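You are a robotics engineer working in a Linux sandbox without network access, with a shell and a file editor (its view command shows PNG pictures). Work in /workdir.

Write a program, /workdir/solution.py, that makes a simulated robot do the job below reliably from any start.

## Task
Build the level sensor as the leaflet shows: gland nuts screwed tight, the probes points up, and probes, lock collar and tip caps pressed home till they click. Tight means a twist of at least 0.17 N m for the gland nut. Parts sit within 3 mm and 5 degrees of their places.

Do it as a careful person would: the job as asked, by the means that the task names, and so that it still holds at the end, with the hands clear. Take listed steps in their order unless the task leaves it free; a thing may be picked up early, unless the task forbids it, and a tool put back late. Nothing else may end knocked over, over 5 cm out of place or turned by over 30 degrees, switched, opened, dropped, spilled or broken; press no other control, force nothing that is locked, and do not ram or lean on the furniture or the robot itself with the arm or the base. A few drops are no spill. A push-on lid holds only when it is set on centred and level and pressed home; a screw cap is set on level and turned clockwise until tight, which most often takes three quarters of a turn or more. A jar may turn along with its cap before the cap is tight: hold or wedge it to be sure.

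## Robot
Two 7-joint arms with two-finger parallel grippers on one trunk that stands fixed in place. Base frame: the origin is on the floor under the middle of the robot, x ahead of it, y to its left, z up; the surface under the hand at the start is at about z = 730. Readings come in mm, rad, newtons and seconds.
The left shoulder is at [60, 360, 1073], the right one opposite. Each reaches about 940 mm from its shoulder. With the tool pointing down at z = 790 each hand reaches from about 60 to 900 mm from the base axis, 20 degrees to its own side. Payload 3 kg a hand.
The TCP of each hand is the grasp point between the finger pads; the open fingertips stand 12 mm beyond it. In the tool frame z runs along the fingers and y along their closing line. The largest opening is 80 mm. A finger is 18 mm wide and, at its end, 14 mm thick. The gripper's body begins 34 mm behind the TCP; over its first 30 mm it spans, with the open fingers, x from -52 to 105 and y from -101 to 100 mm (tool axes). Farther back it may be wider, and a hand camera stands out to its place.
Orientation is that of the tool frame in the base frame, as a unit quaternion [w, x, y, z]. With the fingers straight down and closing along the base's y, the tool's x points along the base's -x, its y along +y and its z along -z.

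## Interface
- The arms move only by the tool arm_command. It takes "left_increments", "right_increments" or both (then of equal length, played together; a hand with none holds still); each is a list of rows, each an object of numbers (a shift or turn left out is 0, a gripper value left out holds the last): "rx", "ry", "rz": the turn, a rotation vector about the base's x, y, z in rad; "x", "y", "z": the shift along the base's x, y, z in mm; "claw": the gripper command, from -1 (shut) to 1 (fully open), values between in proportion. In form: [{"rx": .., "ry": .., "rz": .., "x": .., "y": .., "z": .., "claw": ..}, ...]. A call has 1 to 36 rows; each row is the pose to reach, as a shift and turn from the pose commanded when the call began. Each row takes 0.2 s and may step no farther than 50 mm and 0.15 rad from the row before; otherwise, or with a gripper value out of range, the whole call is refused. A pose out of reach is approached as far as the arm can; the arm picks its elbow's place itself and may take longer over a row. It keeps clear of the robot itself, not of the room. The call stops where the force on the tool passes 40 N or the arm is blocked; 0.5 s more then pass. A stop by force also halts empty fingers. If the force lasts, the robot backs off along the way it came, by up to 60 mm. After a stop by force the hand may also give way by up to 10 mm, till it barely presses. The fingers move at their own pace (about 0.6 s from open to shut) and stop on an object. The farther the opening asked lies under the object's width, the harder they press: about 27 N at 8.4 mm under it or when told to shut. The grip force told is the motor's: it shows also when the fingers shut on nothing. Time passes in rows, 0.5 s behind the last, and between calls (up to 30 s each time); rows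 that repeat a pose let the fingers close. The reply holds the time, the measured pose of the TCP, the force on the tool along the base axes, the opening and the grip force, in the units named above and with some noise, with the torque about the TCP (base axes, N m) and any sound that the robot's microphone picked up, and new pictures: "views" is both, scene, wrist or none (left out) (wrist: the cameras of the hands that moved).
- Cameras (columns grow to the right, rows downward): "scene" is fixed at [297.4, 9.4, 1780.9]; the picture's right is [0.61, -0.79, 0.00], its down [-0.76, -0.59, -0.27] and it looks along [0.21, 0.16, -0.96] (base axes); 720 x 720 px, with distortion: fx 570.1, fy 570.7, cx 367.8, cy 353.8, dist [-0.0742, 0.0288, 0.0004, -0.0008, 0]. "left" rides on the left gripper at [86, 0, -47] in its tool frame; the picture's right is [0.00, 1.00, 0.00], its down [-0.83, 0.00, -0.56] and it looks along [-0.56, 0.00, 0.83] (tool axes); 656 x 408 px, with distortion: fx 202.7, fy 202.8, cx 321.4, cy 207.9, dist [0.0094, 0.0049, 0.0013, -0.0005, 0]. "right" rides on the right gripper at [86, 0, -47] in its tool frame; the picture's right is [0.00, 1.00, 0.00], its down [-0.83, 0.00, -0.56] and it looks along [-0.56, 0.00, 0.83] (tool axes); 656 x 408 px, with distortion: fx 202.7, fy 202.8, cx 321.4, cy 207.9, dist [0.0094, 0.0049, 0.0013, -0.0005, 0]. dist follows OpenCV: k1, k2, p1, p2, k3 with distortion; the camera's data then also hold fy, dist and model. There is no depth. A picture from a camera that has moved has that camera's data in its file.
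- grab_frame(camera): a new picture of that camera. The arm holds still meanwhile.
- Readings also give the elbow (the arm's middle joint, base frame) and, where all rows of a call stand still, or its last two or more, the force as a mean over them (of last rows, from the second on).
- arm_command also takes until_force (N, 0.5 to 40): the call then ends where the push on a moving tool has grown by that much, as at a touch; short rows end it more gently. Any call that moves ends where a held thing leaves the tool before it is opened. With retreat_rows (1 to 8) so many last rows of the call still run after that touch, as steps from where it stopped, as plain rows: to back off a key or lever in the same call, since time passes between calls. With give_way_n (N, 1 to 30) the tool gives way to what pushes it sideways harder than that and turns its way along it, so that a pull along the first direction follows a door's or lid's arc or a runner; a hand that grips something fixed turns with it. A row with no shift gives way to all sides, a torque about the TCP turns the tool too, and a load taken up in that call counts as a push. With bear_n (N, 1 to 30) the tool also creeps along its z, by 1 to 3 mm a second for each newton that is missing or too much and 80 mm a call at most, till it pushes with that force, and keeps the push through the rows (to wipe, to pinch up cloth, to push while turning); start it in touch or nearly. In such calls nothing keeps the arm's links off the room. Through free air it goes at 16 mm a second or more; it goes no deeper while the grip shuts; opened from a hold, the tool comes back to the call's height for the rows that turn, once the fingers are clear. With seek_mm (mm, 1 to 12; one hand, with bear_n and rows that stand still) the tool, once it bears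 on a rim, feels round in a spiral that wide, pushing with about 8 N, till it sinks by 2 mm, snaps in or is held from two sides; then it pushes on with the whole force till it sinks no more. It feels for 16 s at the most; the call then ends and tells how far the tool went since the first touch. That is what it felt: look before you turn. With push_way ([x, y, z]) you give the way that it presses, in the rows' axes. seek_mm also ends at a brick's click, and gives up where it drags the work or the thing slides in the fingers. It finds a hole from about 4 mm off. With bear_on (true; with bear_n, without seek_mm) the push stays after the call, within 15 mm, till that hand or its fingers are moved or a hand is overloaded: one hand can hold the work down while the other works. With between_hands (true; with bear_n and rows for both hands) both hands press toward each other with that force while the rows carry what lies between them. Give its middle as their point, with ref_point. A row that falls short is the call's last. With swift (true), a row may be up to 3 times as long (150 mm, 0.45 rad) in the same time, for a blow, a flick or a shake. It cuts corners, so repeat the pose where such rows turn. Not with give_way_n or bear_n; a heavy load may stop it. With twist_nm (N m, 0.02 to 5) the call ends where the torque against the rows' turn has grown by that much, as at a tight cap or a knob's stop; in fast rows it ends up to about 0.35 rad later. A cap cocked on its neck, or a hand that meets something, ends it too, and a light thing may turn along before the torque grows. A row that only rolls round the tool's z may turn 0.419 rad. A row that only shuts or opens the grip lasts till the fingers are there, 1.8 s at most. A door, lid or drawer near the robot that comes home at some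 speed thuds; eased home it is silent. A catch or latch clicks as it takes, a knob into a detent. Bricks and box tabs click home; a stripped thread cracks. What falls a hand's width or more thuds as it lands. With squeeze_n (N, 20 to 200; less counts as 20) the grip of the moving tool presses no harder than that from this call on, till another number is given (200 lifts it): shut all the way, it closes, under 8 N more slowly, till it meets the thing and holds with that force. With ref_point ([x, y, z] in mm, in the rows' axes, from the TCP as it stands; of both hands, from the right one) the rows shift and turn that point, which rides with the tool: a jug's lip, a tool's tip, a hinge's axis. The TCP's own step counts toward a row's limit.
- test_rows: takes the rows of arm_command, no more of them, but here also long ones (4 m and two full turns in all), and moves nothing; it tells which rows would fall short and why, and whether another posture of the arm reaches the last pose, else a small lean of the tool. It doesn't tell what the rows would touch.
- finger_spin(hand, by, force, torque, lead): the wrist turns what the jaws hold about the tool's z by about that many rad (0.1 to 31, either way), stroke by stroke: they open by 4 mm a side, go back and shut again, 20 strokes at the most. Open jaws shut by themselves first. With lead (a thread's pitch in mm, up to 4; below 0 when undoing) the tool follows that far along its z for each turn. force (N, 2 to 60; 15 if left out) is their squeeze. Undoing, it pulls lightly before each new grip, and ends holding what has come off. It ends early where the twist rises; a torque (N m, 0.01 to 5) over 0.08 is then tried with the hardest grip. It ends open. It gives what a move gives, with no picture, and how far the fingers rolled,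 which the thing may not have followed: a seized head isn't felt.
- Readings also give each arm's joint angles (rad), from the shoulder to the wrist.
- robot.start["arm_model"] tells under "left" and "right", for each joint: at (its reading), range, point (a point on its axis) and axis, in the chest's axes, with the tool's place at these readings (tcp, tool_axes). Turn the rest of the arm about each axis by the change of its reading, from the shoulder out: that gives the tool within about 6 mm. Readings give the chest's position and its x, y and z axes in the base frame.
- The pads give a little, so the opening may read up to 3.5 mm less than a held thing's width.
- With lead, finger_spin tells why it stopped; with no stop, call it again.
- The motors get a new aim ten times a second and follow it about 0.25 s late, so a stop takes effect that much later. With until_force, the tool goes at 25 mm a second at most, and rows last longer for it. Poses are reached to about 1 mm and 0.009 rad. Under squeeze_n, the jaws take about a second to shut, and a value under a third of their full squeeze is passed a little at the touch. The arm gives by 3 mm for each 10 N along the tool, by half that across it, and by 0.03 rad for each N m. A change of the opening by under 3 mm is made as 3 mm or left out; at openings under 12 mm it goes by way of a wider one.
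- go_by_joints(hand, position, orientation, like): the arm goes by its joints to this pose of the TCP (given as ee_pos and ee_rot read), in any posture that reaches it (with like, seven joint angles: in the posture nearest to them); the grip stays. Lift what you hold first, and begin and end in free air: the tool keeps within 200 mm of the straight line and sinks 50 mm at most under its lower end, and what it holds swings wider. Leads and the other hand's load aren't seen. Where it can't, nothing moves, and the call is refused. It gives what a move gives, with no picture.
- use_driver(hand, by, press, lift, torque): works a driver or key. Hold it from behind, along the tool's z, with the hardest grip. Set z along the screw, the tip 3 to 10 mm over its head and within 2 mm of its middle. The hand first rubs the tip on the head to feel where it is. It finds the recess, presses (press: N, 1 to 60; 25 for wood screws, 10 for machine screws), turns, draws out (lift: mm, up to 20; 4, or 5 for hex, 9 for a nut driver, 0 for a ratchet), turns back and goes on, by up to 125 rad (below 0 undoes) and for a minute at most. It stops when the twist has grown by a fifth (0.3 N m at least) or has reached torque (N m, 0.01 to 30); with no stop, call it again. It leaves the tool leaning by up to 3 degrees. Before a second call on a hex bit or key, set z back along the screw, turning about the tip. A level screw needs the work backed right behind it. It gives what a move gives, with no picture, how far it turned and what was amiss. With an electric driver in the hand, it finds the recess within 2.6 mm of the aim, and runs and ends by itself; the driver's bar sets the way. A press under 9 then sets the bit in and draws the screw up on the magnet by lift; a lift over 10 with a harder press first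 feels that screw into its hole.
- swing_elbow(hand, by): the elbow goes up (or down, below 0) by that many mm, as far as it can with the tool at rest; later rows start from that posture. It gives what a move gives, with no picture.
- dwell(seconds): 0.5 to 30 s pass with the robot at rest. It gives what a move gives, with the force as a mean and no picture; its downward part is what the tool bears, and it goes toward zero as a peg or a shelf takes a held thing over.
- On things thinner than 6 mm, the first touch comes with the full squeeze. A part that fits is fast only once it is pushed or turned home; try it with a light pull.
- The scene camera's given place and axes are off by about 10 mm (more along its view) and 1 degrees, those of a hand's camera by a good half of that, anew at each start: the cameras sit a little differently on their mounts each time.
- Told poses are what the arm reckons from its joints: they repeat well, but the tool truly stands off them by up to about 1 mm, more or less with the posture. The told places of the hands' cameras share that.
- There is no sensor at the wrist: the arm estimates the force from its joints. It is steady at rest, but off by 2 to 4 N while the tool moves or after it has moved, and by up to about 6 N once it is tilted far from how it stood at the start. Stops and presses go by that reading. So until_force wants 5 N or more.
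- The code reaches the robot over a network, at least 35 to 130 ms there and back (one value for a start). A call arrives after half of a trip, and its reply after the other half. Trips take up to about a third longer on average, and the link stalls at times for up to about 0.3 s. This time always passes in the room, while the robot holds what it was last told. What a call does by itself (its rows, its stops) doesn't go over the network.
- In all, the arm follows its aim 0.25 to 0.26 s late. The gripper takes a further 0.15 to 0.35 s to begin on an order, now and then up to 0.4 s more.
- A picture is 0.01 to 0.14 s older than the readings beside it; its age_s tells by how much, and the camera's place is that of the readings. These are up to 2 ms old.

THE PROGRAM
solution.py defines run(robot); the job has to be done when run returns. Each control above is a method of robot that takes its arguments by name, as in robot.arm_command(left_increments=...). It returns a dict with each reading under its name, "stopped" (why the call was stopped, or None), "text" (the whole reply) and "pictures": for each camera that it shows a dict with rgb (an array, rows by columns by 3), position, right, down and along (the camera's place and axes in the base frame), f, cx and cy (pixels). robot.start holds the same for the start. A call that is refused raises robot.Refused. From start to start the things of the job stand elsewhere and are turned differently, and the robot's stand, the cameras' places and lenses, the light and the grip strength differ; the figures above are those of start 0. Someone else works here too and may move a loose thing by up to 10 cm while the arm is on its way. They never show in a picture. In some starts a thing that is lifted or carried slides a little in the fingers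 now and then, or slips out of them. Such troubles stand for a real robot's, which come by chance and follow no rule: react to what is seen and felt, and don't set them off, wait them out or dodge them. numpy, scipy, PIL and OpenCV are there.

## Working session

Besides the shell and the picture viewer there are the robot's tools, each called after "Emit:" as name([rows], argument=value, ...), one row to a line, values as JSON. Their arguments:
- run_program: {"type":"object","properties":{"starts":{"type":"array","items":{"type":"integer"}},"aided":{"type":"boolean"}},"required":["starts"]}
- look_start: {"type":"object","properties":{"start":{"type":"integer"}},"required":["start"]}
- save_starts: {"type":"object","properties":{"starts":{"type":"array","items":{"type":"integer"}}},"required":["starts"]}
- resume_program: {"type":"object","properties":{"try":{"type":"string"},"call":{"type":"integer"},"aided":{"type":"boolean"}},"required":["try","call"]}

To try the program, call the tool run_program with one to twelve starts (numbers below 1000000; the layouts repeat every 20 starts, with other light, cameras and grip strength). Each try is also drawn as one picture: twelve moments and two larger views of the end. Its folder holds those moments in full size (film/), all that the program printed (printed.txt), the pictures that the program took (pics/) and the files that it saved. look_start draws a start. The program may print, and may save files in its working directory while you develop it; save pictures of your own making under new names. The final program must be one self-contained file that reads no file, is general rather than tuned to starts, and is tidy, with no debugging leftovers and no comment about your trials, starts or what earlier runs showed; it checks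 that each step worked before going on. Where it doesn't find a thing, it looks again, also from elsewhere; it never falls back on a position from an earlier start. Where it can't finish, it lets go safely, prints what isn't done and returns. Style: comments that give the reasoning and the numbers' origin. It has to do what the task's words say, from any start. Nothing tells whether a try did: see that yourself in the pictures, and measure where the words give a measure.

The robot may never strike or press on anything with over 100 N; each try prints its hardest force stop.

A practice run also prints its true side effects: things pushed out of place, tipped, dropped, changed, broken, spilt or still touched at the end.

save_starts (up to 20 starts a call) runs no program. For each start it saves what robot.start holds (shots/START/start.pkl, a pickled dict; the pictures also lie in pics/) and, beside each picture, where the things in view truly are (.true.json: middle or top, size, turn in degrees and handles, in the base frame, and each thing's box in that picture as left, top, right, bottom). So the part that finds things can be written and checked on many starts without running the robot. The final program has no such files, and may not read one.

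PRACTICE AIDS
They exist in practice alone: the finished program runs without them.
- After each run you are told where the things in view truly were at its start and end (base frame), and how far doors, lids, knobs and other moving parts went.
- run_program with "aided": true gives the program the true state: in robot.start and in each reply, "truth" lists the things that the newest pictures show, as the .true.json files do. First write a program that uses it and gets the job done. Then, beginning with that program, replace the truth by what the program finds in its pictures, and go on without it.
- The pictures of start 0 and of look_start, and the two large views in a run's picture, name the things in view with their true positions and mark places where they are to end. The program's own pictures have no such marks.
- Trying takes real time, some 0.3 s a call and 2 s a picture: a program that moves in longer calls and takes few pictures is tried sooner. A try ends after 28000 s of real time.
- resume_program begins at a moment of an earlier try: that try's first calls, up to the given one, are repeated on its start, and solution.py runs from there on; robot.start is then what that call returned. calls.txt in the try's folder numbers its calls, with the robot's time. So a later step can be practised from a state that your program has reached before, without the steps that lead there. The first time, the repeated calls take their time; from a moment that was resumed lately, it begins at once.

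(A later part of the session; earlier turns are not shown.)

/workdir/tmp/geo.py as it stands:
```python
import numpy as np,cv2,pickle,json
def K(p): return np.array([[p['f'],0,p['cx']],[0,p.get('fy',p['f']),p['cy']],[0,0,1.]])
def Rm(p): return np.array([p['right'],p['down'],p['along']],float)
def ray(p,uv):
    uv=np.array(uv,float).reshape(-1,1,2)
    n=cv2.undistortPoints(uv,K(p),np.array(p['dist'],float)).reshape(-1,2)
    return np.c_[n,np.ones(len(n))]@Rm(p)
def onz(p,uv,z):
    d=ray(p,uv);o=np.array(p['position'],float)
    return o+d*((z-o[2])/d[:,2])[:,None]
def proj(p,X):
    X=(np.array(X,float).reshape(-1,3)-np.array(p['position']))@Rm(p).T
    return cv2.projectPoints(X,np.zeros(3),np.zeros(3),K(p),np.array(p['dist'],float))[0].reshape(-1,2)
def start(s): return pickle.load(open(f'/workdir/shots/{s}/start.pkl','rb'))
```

View /workdir/tmp/sheet4.png

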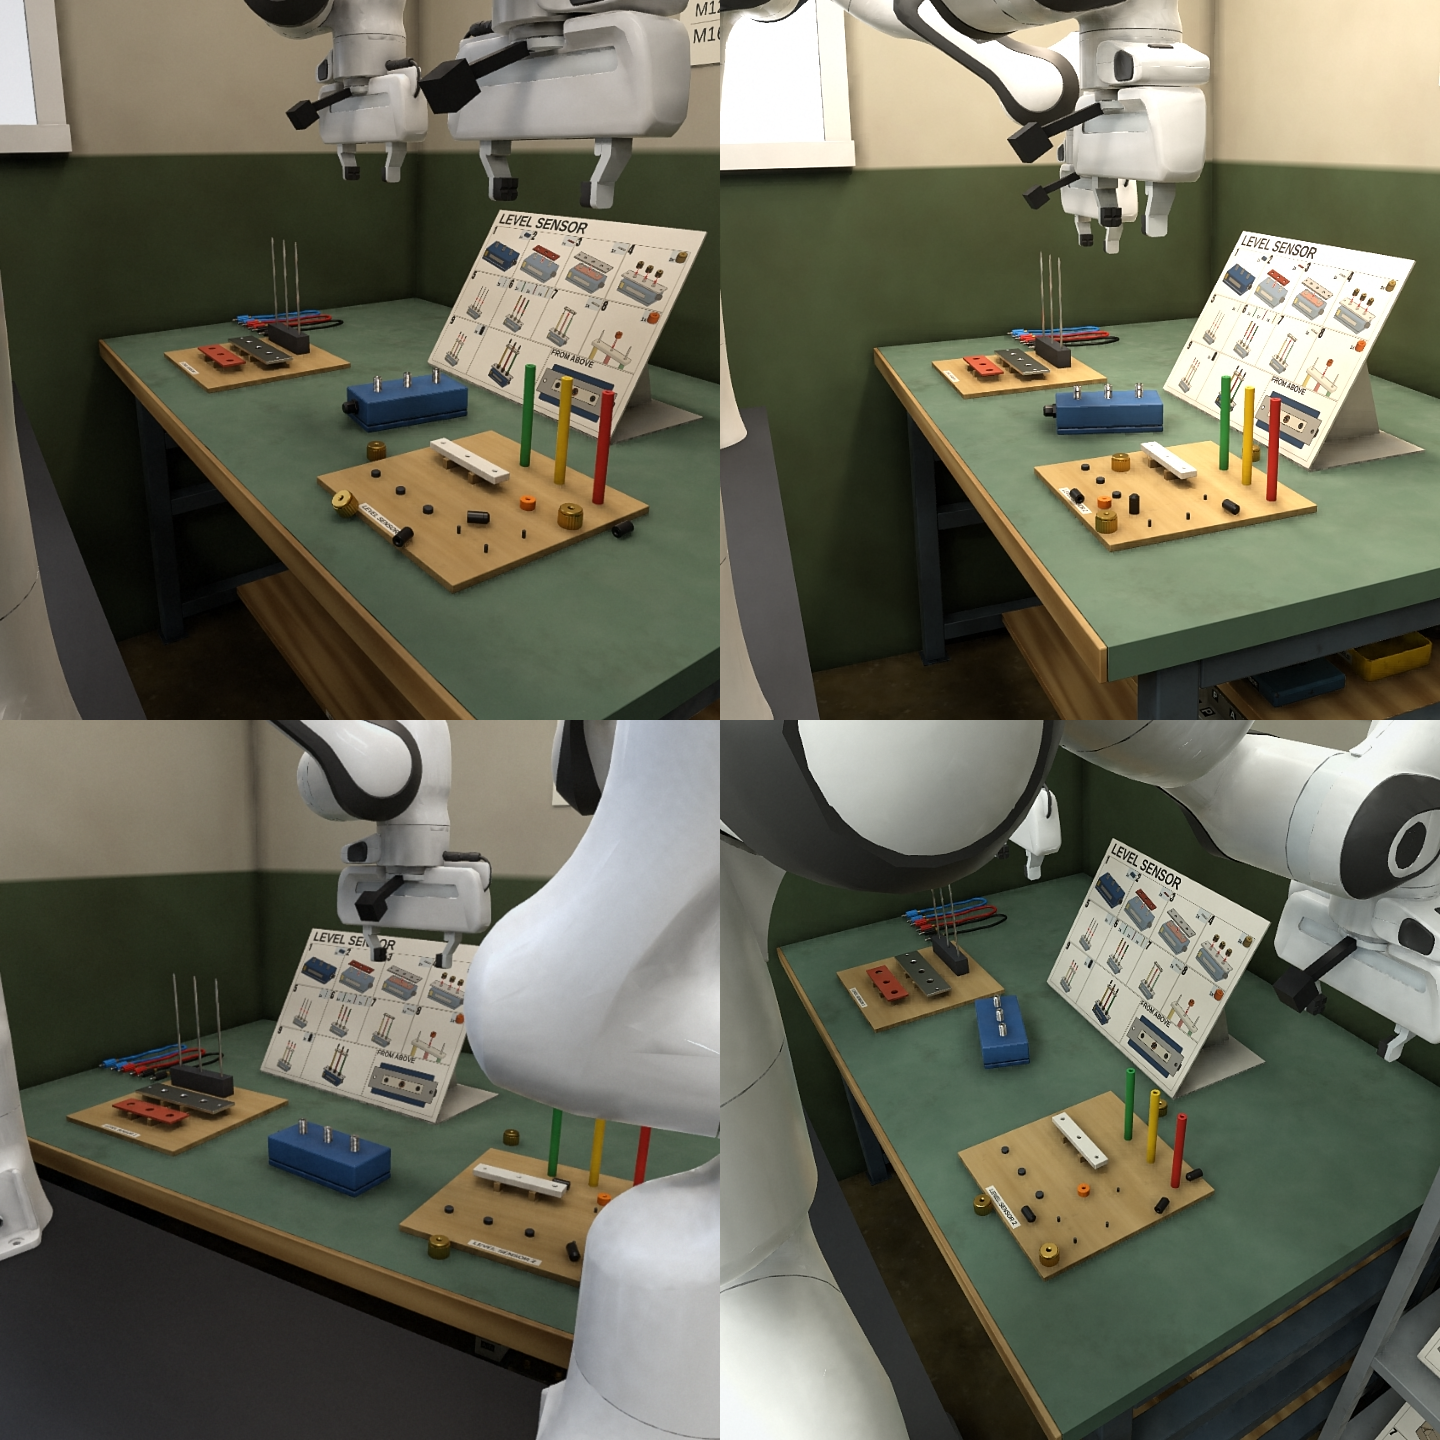

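```bash
cd /workdir; cat > tmp/base.py <<'E'
import numpy as np, cv2, pickle, time
from PIL import Image
from scipy.spatial.transform import Rotation as Rot
DOWN=np.diag([-1.,1,-1])
def rz(a): return Rot.from_euler('z',a,degrees=True).as_matrix()
def ry(a): return Rot.from_euler('y',a,degrees=True).as_matrix()
def rx(a): return Rot.from_euler('x',a,degrees=True).as_matrix()
class B:
    def __init__(s,robot):
        s.r=robot; s.last=robot.start; s.n=0
    def pose(s,h):
        q=s.last[h+'_ee_rot']
        return np.array(s.last[h+'_ee_pos'],float),Rot.from_quat([q[1],q[2],q[3],q[0]]).as_matrix()
    def rows(s,h,p,R,step=45,rstep=.14,claw=None):
        p0,R0=s.pose(h)
        if p is None: p=p0
        if R is None: R=R0
        d=np.array(p,float)-p0; w=Rot.from_matrix(R@R0.T).as_rotvec()
        n=max(1,int(np.ceil(max(np.linalg.norm(d)/step,np.linalg.norm(w)/rstep))))
        out=[]
        for i in range(1,n+1):
            f=i/n
            row=dict(zip(('x','y','z','rx','ry','rz'),[float(v) for v in np.r_[d*f,w*f]]))
            if claw is not None: row['claw']=claw
            out.append(row)
        return out
    def cmd(s,h,rows,**k):
        s.last=s.r.arm_command(**{h+'_increments':rows},**k)
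        if s.last['stopped']: print('STOP',h,s.last['stopped'])
        return s.last
    def go(s,h,p=None,R=None,step=45,claw=None,**k):
        return s.cmd(h,s.rows(h,p,R,step,claw=claw),**k)
    def grip(s,h,mm,**k):
        return s.cmd(h,[{'claw':mm/40-1}],**k)
    def snap(s,c,name=None):
        r=s.r.grab_frame(camera=c); s.last=r
        p=r['pictures'][c]
        if name:
            pickle.dump((p,{k:v for k,v in r.items() if k!='pictures'}),open(name+'.pkl','wb'))
        return p
    def show(s,h,tag=''):
        l=s.last
        print(tag,h,l['time_s'],l[h+'_ee_pos'],l[h+'_ee_rot'],'F',l[h+'_ft_force'],'T',l[h+'_torque'],'gap',l[h+'_finger_gap'],l[h+'_gripper_force'],'stop',l['stopped'])
E
cat tmp/base.py > solution.py; cat >> solution.py <<'E'
def run(robot):
    b=B(robot)
    R=ry(-55)@DOWN
    b.go('left',[600,300,1020])
    b.go('left',[700,300,1020],R)
    print(b.last['text'])
    n=np.array([-.9,0,.42]);up=np.array([.42,0,.9])
    b.snap('left','leaf_all')
    print(b.last['text'])
    i=0
    for t in (290,200,120):
        for y in (440,350,260,170):
            p=np.array([820,y,730])+up*t+n*55
            b.go('left',p,R); b.show('left')
            b.snap('left',f'leaf{i}'); i+=1
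    b.go('left',[650,300,1000],R)
    b.go('left',[600,300,1000],DOWN)
    for i,(p,a) in enumerate([([614,273,850],0),([614,273,830],80),([614,273,830],-100)]):
        b.go('left',p,rz(a)@DOWN); b.show('left'); b.snap('left',f'head{i}')
        b.go('left',[614,273,900],DOWN)
    b.go('left',[500,400,1000],DOWN)
    b.go('left',[500,618,850],DOWN); b.snap('left','b1_0')
    b.go('left',[540,618,820],DOWN); b.snap('left','b1_1')
    b.go('left',[540,640,900],ry(-40)@DOWN); b.snap('left','b1_2')
    b.go('left',[540,640,970],ry(-40)@DOWN); b.snap('left','b1_3')
    b.go('right',[540,-30,900],DOWN); b.snap('right','b2_0')
    b.go('right',[520,-30,800],DOWN); b.snap('right','b2_1')
    b.go('right',[520,40,800],DOWN); b.snap('right','b2_2')
    b.go('right',[500,-120,800],DOWN); b.snap('right','b2_3')
    b.go('right',[560,-50,800],DOWN); b.snap('right','b2_4')
    b.go('right',[560,-50,900],DOWN)
    b.go('right',[700,-40,900],DOWN); b.snap('right','b2_5')
    b.go('right',[780,-40,900],DOWN); b.snap('right','b2_6')
E
```

```text
(no output)
```

Emit:
run_program(starts=[0])

```text
start 0: the program crashed; ended at 5 s after 3 calls; force stops 0; side effects: none; picture: runs/003_start0/film.png
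truly, at the start (base frame, mm): sensor head middle [614.0, 273.0, 762.0], turned -13.0 degrees; flange gasket middle [491.0, 619.0, 753.0], turned -92.0 degrees; mounting plate middle [563.0, 616.0, 753.0], turned -92.0 degrees; yellow sleeve middle [645.0, -40.0, 800.0], turned -90.0 degrees; red sleeve middle [645.0, -95.0, 800.0], turned -90.0 degrees; green sleeve middle [645.0, 15.0, 800.0], turned -90.0 degrees; spacer bar middle [575.0, 35.0, 755.0], turned -90.0 degrees; gland nut middle [528.0, 70.0, 748.0], turned 132.0 degrees; ground probe middle [641.0, 699.0, 842.0], turned -92.0 degrees; tip cap middle [483.0, -65.0, 750.0], turned -90.0 degrees; gland nut middle [728.0, 63.0, 739.0], turned -113.0 degrees; ground probe middle [639.0, 649.0, 842.0], turned -92.0 degrees; tip cap middle [473.0, -143.0, 736.0], turned -89.0 degrees; gland nut middle [702.0, -39.0, 742.0], turned -87.0 degrees; ground probe middle [637.0, 599.0, 842.0], turned -92.0 degrees; tip cap middle [612.0, -118.0, 745.0], turned 35.0 degrees
truly, at the end (base frame, mm): sensor head middle [614.0, 273.0, 762.0], turned -13.0 degrees; flange gasket middle [491.0, 619.0, 753.0], turned -92.0 degrees; mounting plate middle [563.0, 616.0, 753.0], turned -92.0 degrees; yellow sleeve middle [645.0, -40.0, 800.0], turned -90.0 degrees; red sleeve middle [645.0, -95.0, 800.0], turned -90.0 degrees; green sleeve middle [645.0, 15.0, 800.0], turned -90.0 degrees; spacer bar middle [575.0, 35.0, 755.0], turned -90.0 degrees; gland nut middle [528.0, 70.0, 748.0], turned 132.0 degrees; ground probe middle [641.0, 699.0, 842.0], turned -92.0 degrees; tip cap middle [483.0, -65.0, 750.0], turned -90.0 degrees; gland nut middle [728.0, 63.0, 739.0], turned -113.0 degrees; ground probe middle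 [639.0, 649.0, 842.0], turned -92.0 degrees; tip cap middle [473.0, -143.0, 736.0], turned -89.0 degrees; gland nut middle [702.0, -39.0, 742.0], turned -87.0 degrees; ground probe middle [637.0, 599.0, 842.0], turned -92.0 degrees; tip cap middle [612.0, -118.0, 745.0], turned 35.0 degrees
time_s: 4.7
left_ee_pos: [699.7, 300.5, 1019.0]
left_ee_rot: [0.462, -0.001, 0.887, 0.002]
left_ft_force: [0.4, 2.6, 0.8]
left_torque: [-0.08, -0.12, -0.33]
left_finger_gap: 80.1
left_gripper_force: 0.1
left_joint angles: [1.108, 0.618, -1.271, 2.258, -0.806, -0.557, 1.18]
left_elbow: [221.1, 213.9, 1316.0]
right_ee_pos: [577.7, -170.9, 1089.2]
right_ee_rot: [0.0, 0.0, 1.0, 0.0]
right_ft_force: [-1.1, -1.4, -1.1]
right_torque: [0.11, -0.27, 0.12]
right_finger_gap: 80.1
right_gripper_force: 0.1
right_joint angles: [0.209, -0.002, 0.14, 2.025, 0.0, 1.121, 0.351]
right_elbow: [136.9, -331.8, 1388.9]
left joints allow a turn about the tool's z of: [4.887, -2.967]
chest position: [-0.0, -0.1, 1073.0]
chest axes: [[1.0, 0.0, 0.0001], [0.0, 1.0, 0.0], [-0.0001, 0.0, 1.0]]
taken
Traceback (most recent call last):
  File "solution.py", line 57, in run
    b.go('left',p,R); b.show('left')
    ~~~~^^^^^^^^^^^^
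  File "solution.py", line 32, in go
    return s.cmd(h,s.rows(h,p,R,step,claw=claw),**k)
                   ~~~~~~^^^^^^^^^^^^^^^^^^^^^^
  File "solution.py", line 15, in rows
    p0,R0=s.pose(h)
          ~~~~~~^^^
  File "solution.py", line 12, in pose
    q=s.last[h+'_ee_rot']
      ~~~~~~^^^^^^^^^^^^^
KeyError: 'left_ee_rot'
```

Emit:
run_program(starts=[0], aided=true)

```text
start 0: the program ran to its end; ended at 67 s after 62 calls; force stops 0; side effects: none; picture: runs/004_start0/film.png
truly, at the start (base frame, mm): sensor head middle [614.0, 273.0, 762.0], turned -13.0 degrees; flange gasket middle [491.0, 619.0, 753.0], turned -92.0 degrees; mounting plate middle [563.0, 616.0, 753.0], turned -92.0 degrees; yellow sleeve middle [645.0, -40.0, 800.0], turned -90.0 degrees; red sleeve middle [645.0, -95.0, 800.0], turned -90.0 degrees; green sleeve middle [645.0, 15.0, 800.0], turned -90.0 degrees; spacer bar middle [575.0, 35.0, 755.0], turned -90.0 degrees; gland nut middle [528.0, 70.0, 748.0], turned 132.0 degrees; ground probe middle [641.0, 699.0, 842.0], turned -92.0 degrees; tip cap middle [483.0, -65.0, 750.0], turned -90.0 degrees; gland nut middle [728.0, 63.0, 739.0], turned -113.0 degrees; ground probe middle [639.0, 649.0, 842.0], turned -92.0 degrees; tip cap middle [473.0, -143.0, 736.0], turned -89.0 degrees; gland nut middle [702.0, -39.0, 742.0], turned -87.0 degrees; ground probe middle [637.0, 599.0, 842.0], turned -92.0 degrees; tip cap middle [612.0, -118.0, 745.0], turned 35.0 degrees
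truly, at the end (base frame, mm): sensor head middle [614.0, 273.0, 762.0], turned -13.0 degrees; flange gasket middle [491.0, 619.0, 753.0], turned -92.0 degrees; mounting plate middle [563.0, 616.0, 753.0], turned -92.0 degrees; yellow sleeve middle [645.0, -40.0, 800.0], turned -90.0 degrees; red sleeve middle [645.0, -95.0, 800.0], turned -90.0 degrees; green sleeve middle [645.0, 15.0, 800.0], turned -90.0 degrees; spacer bar middle [575.0, 35.0, 755.0], turned -90.0 degrees; gland nut middle [528.0, 70.0, 748.0], turned 132.0 degrees; ground probe middle [641.0, 699.0, 842.0], turned -92.0 degrees; tip cap middle [483.0, -65.0, 750.0], turned -90.0 degrees; gland nut middle [728.0, 63.0, 739.0], turned -113.0 degrees; ground probe middle [639.0, 649.0, 842.0], turned -92.0 degrees; tip cap middle [473.0, -143.0, 736.0], turned -89.0 degrees; gland nut middle [702.0, -39.0, 742.0], turned -87.0 degrees; ground probe middle [637.0, 599.0, 842.0], turned -92.0 degrees; tip cap middle [612.0, -118.0, 745.0], turned 35.0 degrees
_finger_gap: 80.1
left_gripper_force: 0.1
left_joint angles: [1.108, 0.618, -1.271, 2.258, -0.806, -0.557, 1.18]
left_elbow: [221.1, 213.9, 1316.0]
right_ee_pos: [577.7, -170.9, 1089.2]
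right_ee_rot: [0.0, 0.0, 1.0, 0.0]
right_ft_force: [-1.1, -1.4, -1.1]
right_torque: [0.11, -0.27, 0.12]
right_finger_gap: 80.1
right_gripper_force: 0.1
right_joint angles: [0.209, -0.002, 0.14, 2.025, 0.0, 1.121, 0.351]
right_elbow: [136.9, -331.8, 1388.9]
left joints allow a turn about the tool's z of: [4.887, -2.967]
chest position: [-0.0, -0.1, 1073.0]
chest axes: [[1.0, 0.0, 0.0001], [0.0, 1.0, 0.0], [-0.0001, 0.0, 1.0]]
 left 7.7 [892.2, 439.1, 1016.8] [0.463, 0.0, 0.886, -0.001] F [0.8, 2.1, 0.8] T [-0.25, 0.01, -0.51] gap 80.1 0.1 stop None
 left 8.8 [892.3, 352.7, 1011.5] [0.464, -0.001, 0.886, 0.0] F [1.6, 2.5, 0.1] T [-0.22, -0.16, -0.25] gap 80.1 0.1 stop None
 left 10.8 [892.8, 258.3, 1014.5] [0.461, 0.001, 0.887, 0.002] F [2.3, 0.8, 0.3] T [-0.08, 0.1, -0.09] gap 80.1 0.0 stop None
 left 12.0 [892.6, 169.3, 1014.8] [0.46, 0.002, 0.888, -0.001] F [0.9, 2.3, -0.2] T [-0.1, -0.08, -0.37] gap 80.1 0.0 stop None
 left 14.1 [854.4, 439.9, 932.7] [0.463, -0.003, 0.886, -0.001] F [0.4, 1.9, 1.6] T [-0.2, -0.06, -0.34] gap 80.1 0.0 stop None
 left 15.2 [853.8, 351.9, 933.3] [0.46, 0.002, 0.888, 0.0] F [0.6, 2.8, 0.4] T [-0.14, -0.04, -0.33] gap 80.1 0.0 stop None
 left 16.6 [855.2, 257.9, 933.0] [0.462, 0.0, 0.887, -0.002] F [1.7, 2.2, 0.5] T [-0.11, 0.04, -0.35] gap 80.1 0.1 stop None
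 left 17.8 [854.3, 170.0, 932.6] [0.462, 0.0, 0.887, 0.002] F [2.1, -0.2, 2.0] T [0.14, 0.03, -0.21] gap 80.1 0.1 stop None
 left 20.0 [820.7, 441.6, 861.6] [0.462, -0.004, 0.887, 0.0] F [2.9, 1.6, 1.9] T [-0.09, 0.07, -0.26] gap 80.1 0.1 stop None
 left 21.5 [821.4, 349.3, 861.1] [0.46, 0.002, 0.888, 0.0] F [0.5, 1.1, 1.3] T [-0.11, -0.14, -0.1] gap 80.1 0.1 stop None
 left 22.7 [820.4, 259.6, 860.9] [0.463, 0.004, 0.887, 0.0] F [0.9, 0.5, 1.1] T [-0.03, 0.02, -0.23] gap 80.1 0.0 stop None
 left 23.9 [821.1, 169.6, 861.0] [0.463, -0.001, 0.887, 0.002] F [1.4, 1.9, -0.6] T [0.04, -0.11, -0.2] gap 80.1 0.1 stop None
 left 30.2 [614.1, 272.4, 850.2] [-0.002, -0.002, 1.0, 0.001] F [-1.0, 0.5, 1.4] T [-0.15, -0.12, -0.04] gap 80.1 0.1 stop None
 left 34.0 [614.7, 273.5, 830.4] [0.001, -0.645, 0.764, 0.002] F [1.4, 2.2, 1.3] T [-0.31, 0.1, 0.14] gap 80.1 0.2 stop None
 left 40.1 [614.6, 272.4, 829.5] [0.0, 0.765, 0.644, -0.001] F [-0.5, -0.1, 1.6] T [-0.1, -0.04, -0.12] gap 80.1 0.0 stop None
```

```bash
cd /workdir; cat > tmp/mont.py <<'E'
import sys,pickle,numpy as np,cv2
from PIL import Image
# usage: mont.py out cols scale rot files...
out,cols,sc,rot=sys.argv[1],int(sys.argv[2]),float(sys.argv[3]),int(sys.argv[4])
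ims=[]
for f in sys.argv[5:]:
    crop=None
    if '@' in f: f,crop=f.split('@'); crop=[int(x) for x in crop.split(',')]
    im=pickle.load(open(f,'rb'))[0]['rgb'] if f.endswith('.pkl') else np.array(Image.open(f).convert('RGB'))
    if crop: im=im[crop[1]:crop[3],crop[0]:crop[2]]
    if rot: im=im[::-1,::-1]
    im=cv2.resize(np.ascontiguousarray(im),None,fx=sc,fy=sc,interpolation=cv2.INTER_CUBIC)
    cv2.putText(im,f.split('/')[-1],(3,14),0,.5,(255,0,255),1)
    ims.append(im)
H=max(i.shape[0] for i in ims);W=max(i.shape[1] for i in ims)
ims=[np.pad(i,((0,H-i.shape[0]),(0,W-i.shape[1]),(0,0))) for i in ims]
while len(ims)%cols: ims.append(np.zeros_like(ims[0]))
Image.fromarray(np.vstack([np.hstack(ims[i:i+cols]) for i in range(0,len(ims),cols)])).save(out)
E
cd runs/004_start0; python3 ../../tmp/mont.py ../../tmp/a.png 2 1.3 1 leaf0.pkl leaf2.pkl leaf4.pkl leaf6.pkl leaf8.pkl leaf10.pkl
```

```text
(no output)
```

View /workdir/tmp/a.png

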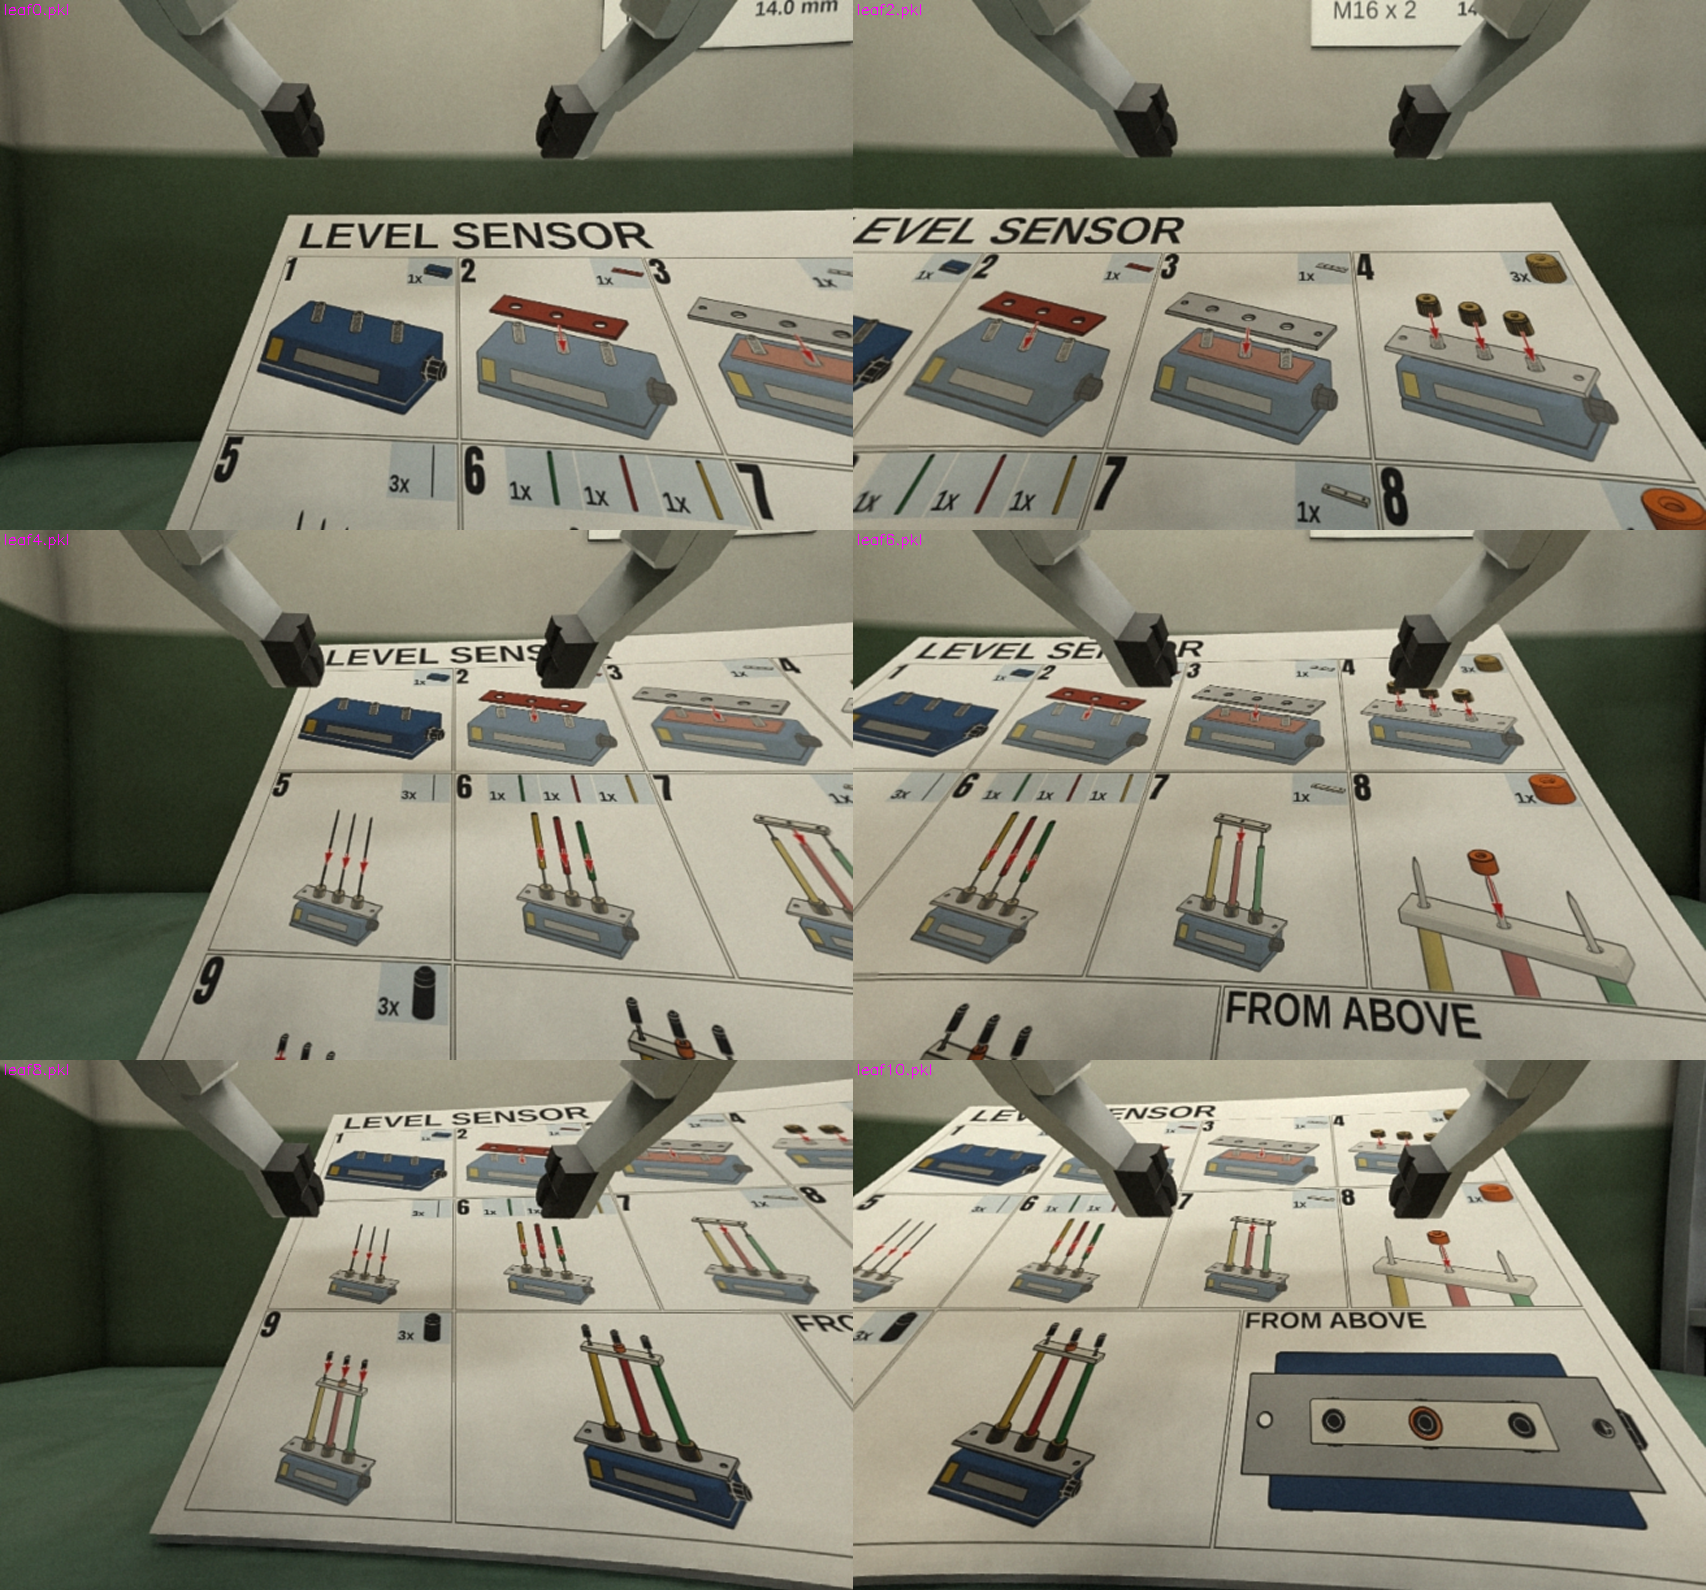

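```bash
cd /workdir/runs/004_start0; python3 ../../tmp/mont.py ../../tmp/a.png 2 1.4 1 head0.pkl head1.pkl head2.pkl b1_1.pkl b1_2.pkl b1_3.pkl;  python3 ../../tmp/mont.py ../../tmp/b.png 2 1.4 1 b2_0.pkl b2_1.pkl b2_2.pkl b2_3.pkl b2_4.pkl b2_6.pkl
```

```text
(no output)
```

View /workdir/tmp/a.png

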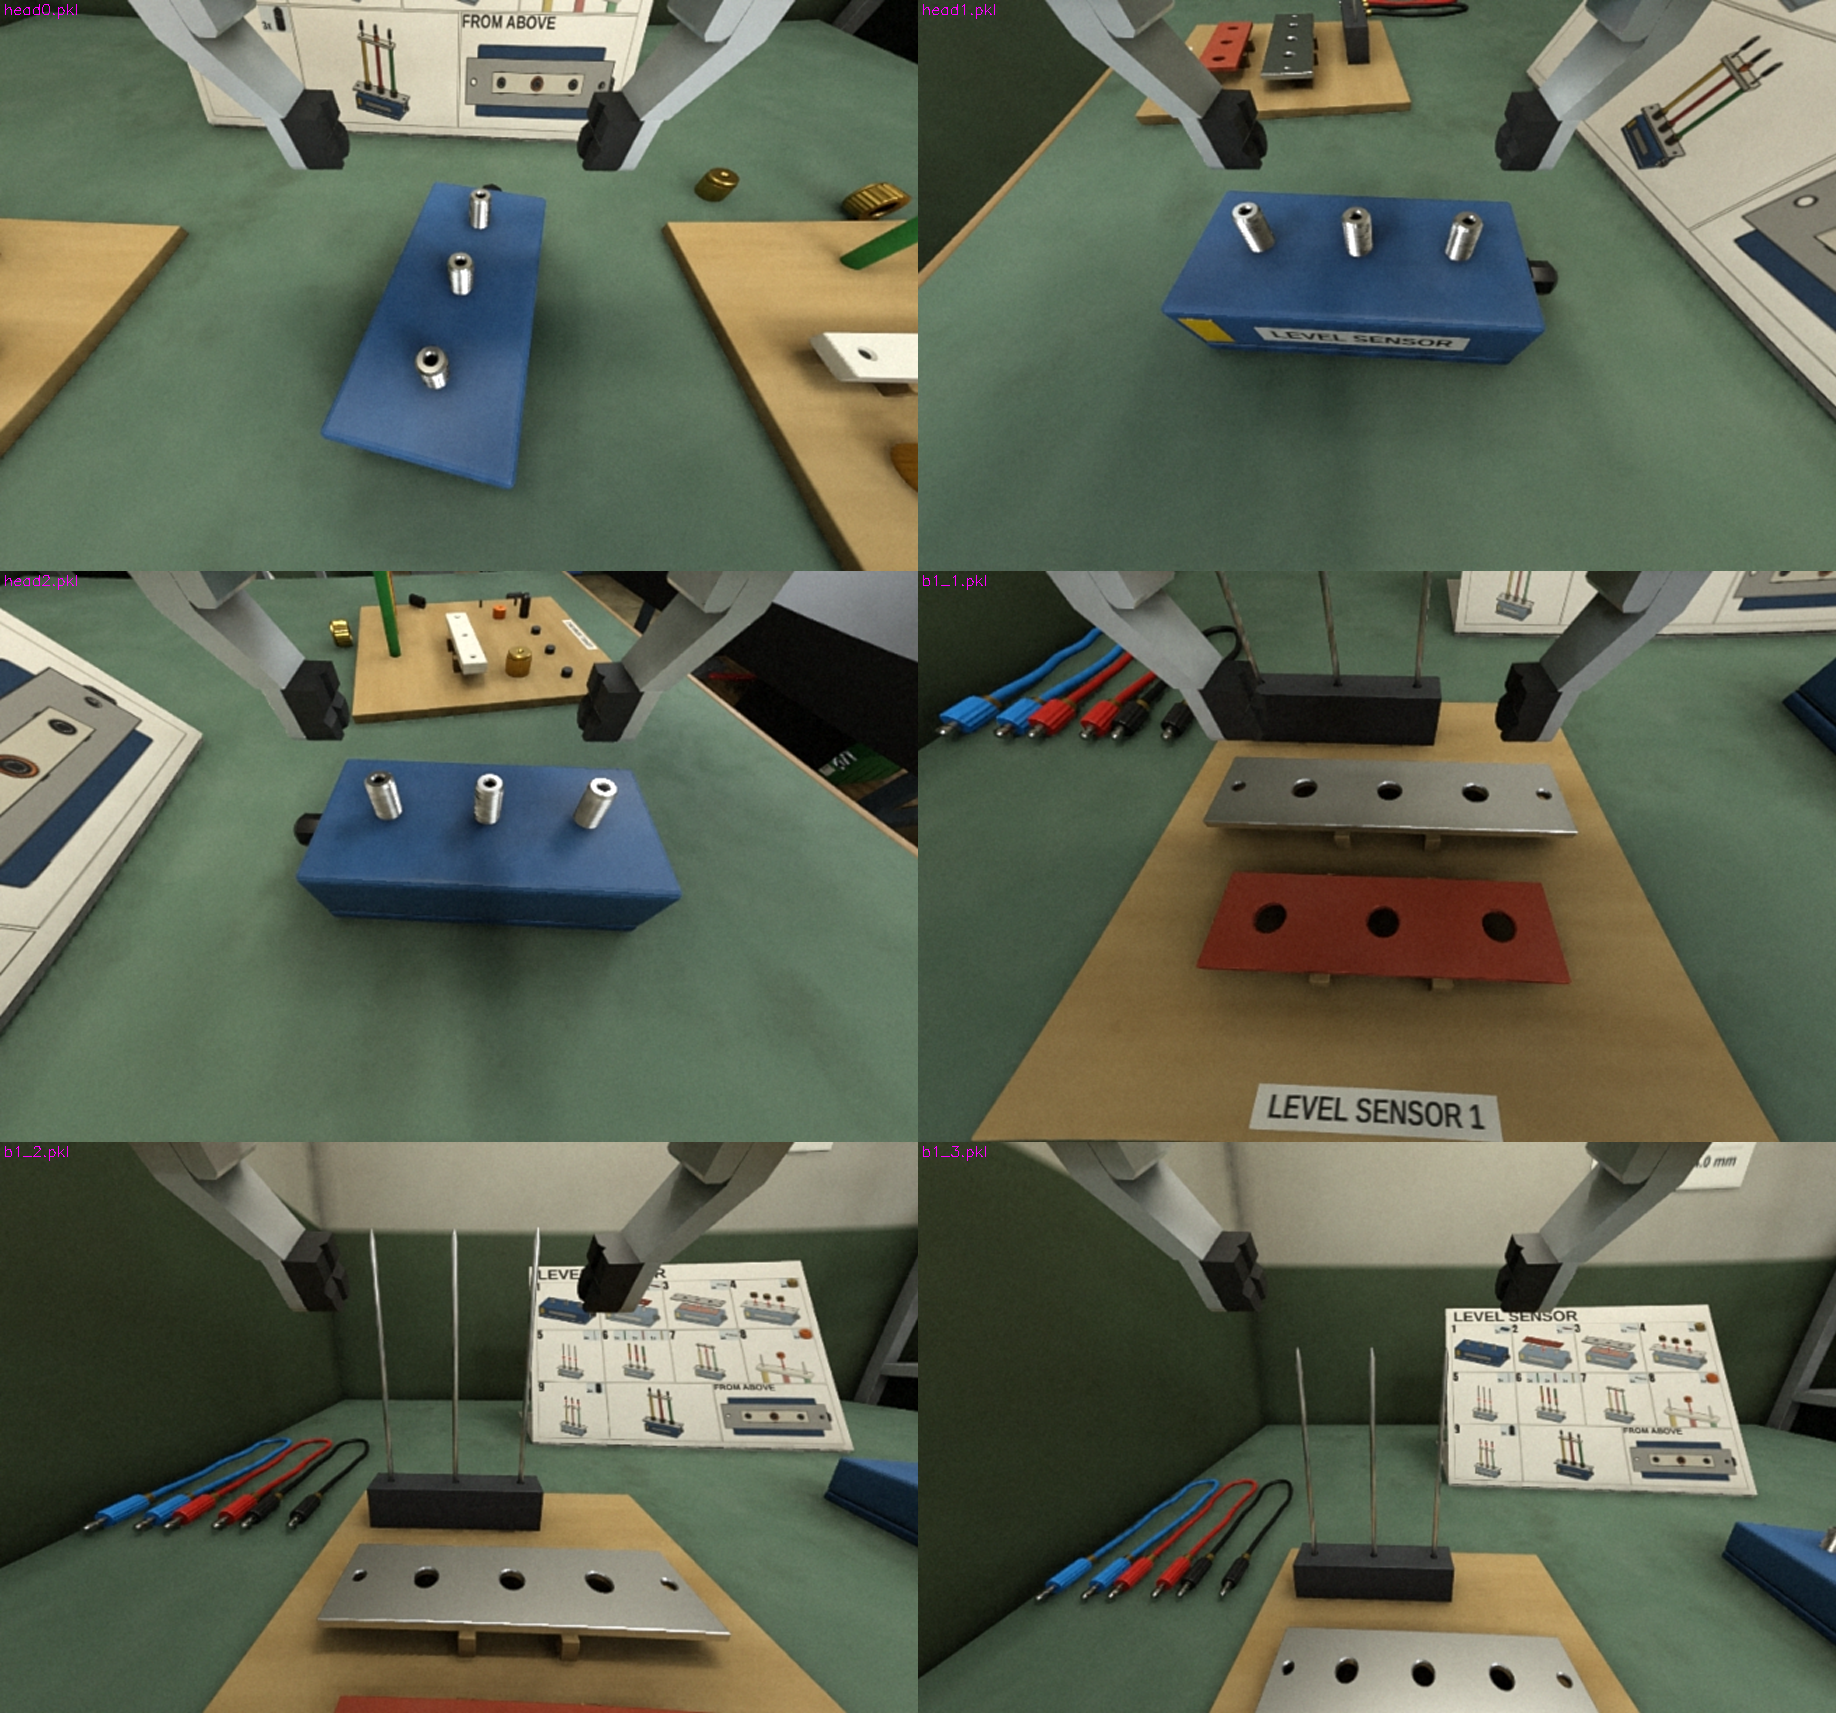

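View /workdir/tmp/b.png

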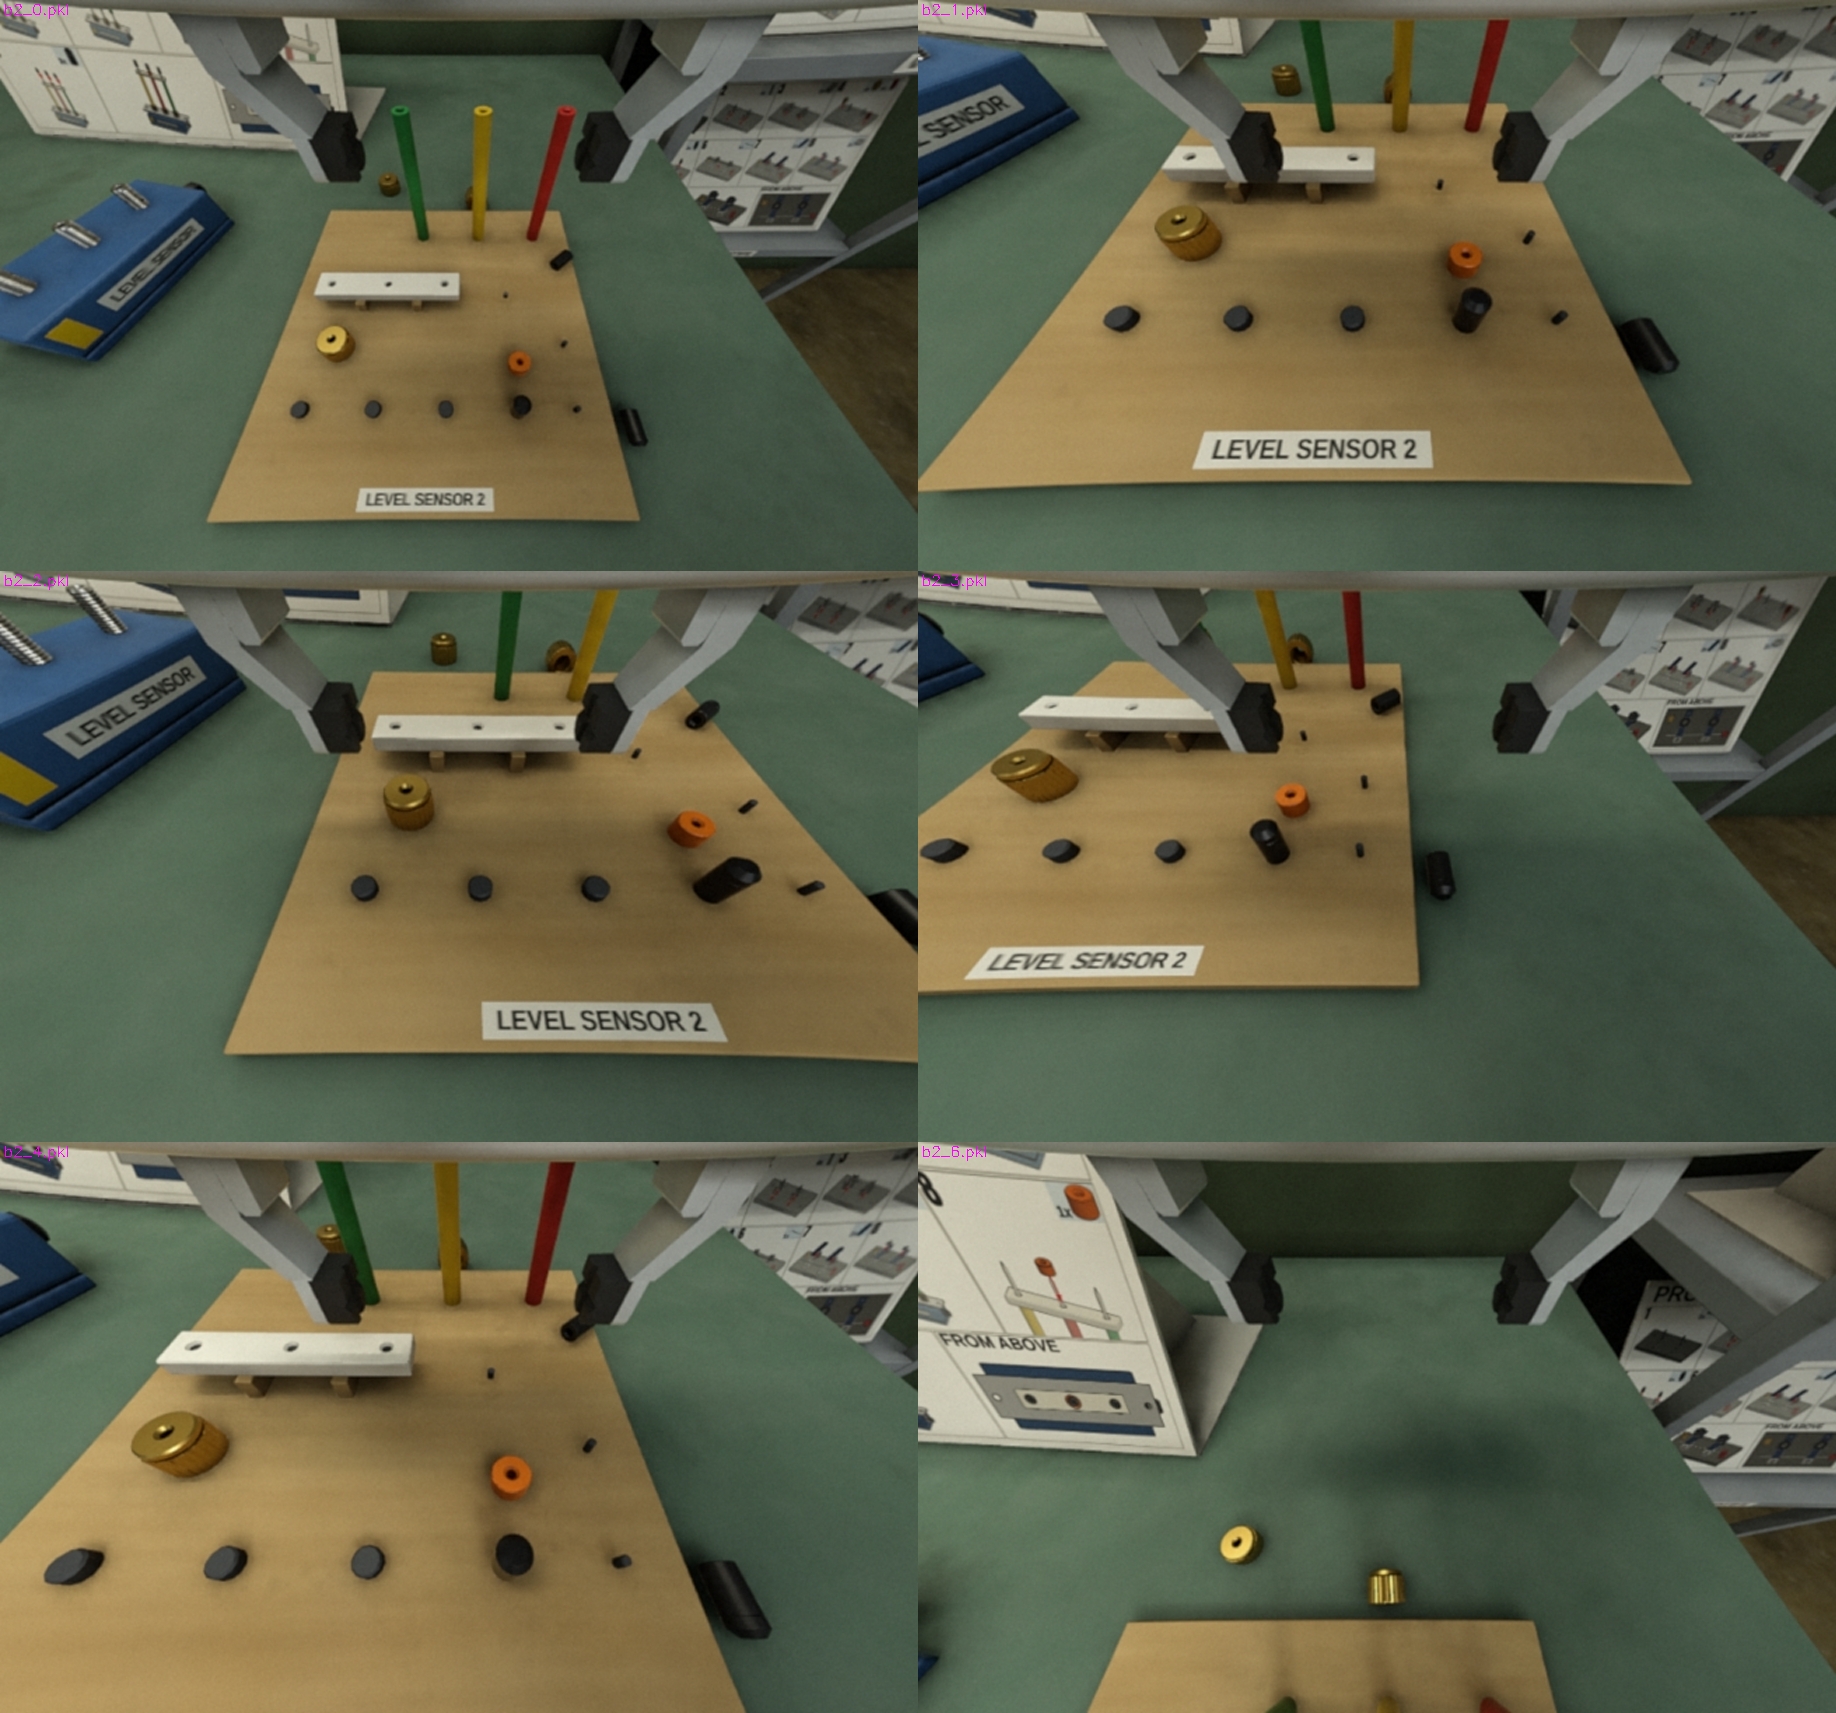

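```bash
cd /workdir/tmp; cat > leafs.py <<'E'
from geo import *
from PIL import Image
ims=[];ims2=[]
for s in range(20):
    d=start(s)
    th=json.load(open(f'../shots/{s}/pics/000_scene.true.json'))['things']
    for c in ('left','right'): th+=json.load(open(f'../shots/{s}/pics/000_{c}.true.json'))['things']
    y=[t for t in th if t['name']=='yellow sleeve'][0]['centre']
    off=np.array(y)-[645,-40,800]
    p=d['pictures']['scene']
    u,v=np.meshgrid(np.arange(0,430,1.),np.arange(0,330,1.))
    X=np.array([825,520,730])+off+u[...,None]*[0,-1,0]+(320-v)[...,None]*np.array([.42,0,.9])
    q=proj(p,X).reshape(*u.shape,2).astype(np.float32)
    im=cv2.remap(p['rgb'],q[...,0],q[...,1],cv2.INTER_CUBIC)[100:,:330].copy()
    cv2.putText(im,str(s),(3,14),0,.5,(255,0,255),2);ims.append(im)
    p=d['pictures']['right']
    u,v=np.meshgrid(np.arange(0,400,1.2),np.arange(0,400,1.2))
    X=np.array([770,190,742])+off+u[...,None]*[0,-1,0]+v[...,None]*np.array([-1,0,0])
    q=proj(p,X).reshape(*u.shape,2).astype(np.float32)
    im=cv2.remap(p['rgb'],q[...,0],q[...,1],cv2.INTER_CUBIC)
    cv2.putText(im,str(s),(3,14),0,.5,(255,0,255),2);ims2.append(im)
Image.fromarray(np.vstack([np.hstack(ims[i:i+5]) for i in range(0,20,5)])).save('a.png')
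Image.fromarray(np.vstack([np.hstack(ims2[i:i+5]) for i in range(0,20,5)])).save('b.png')
E
python3 leafs.py
```

```text
(no output)
```

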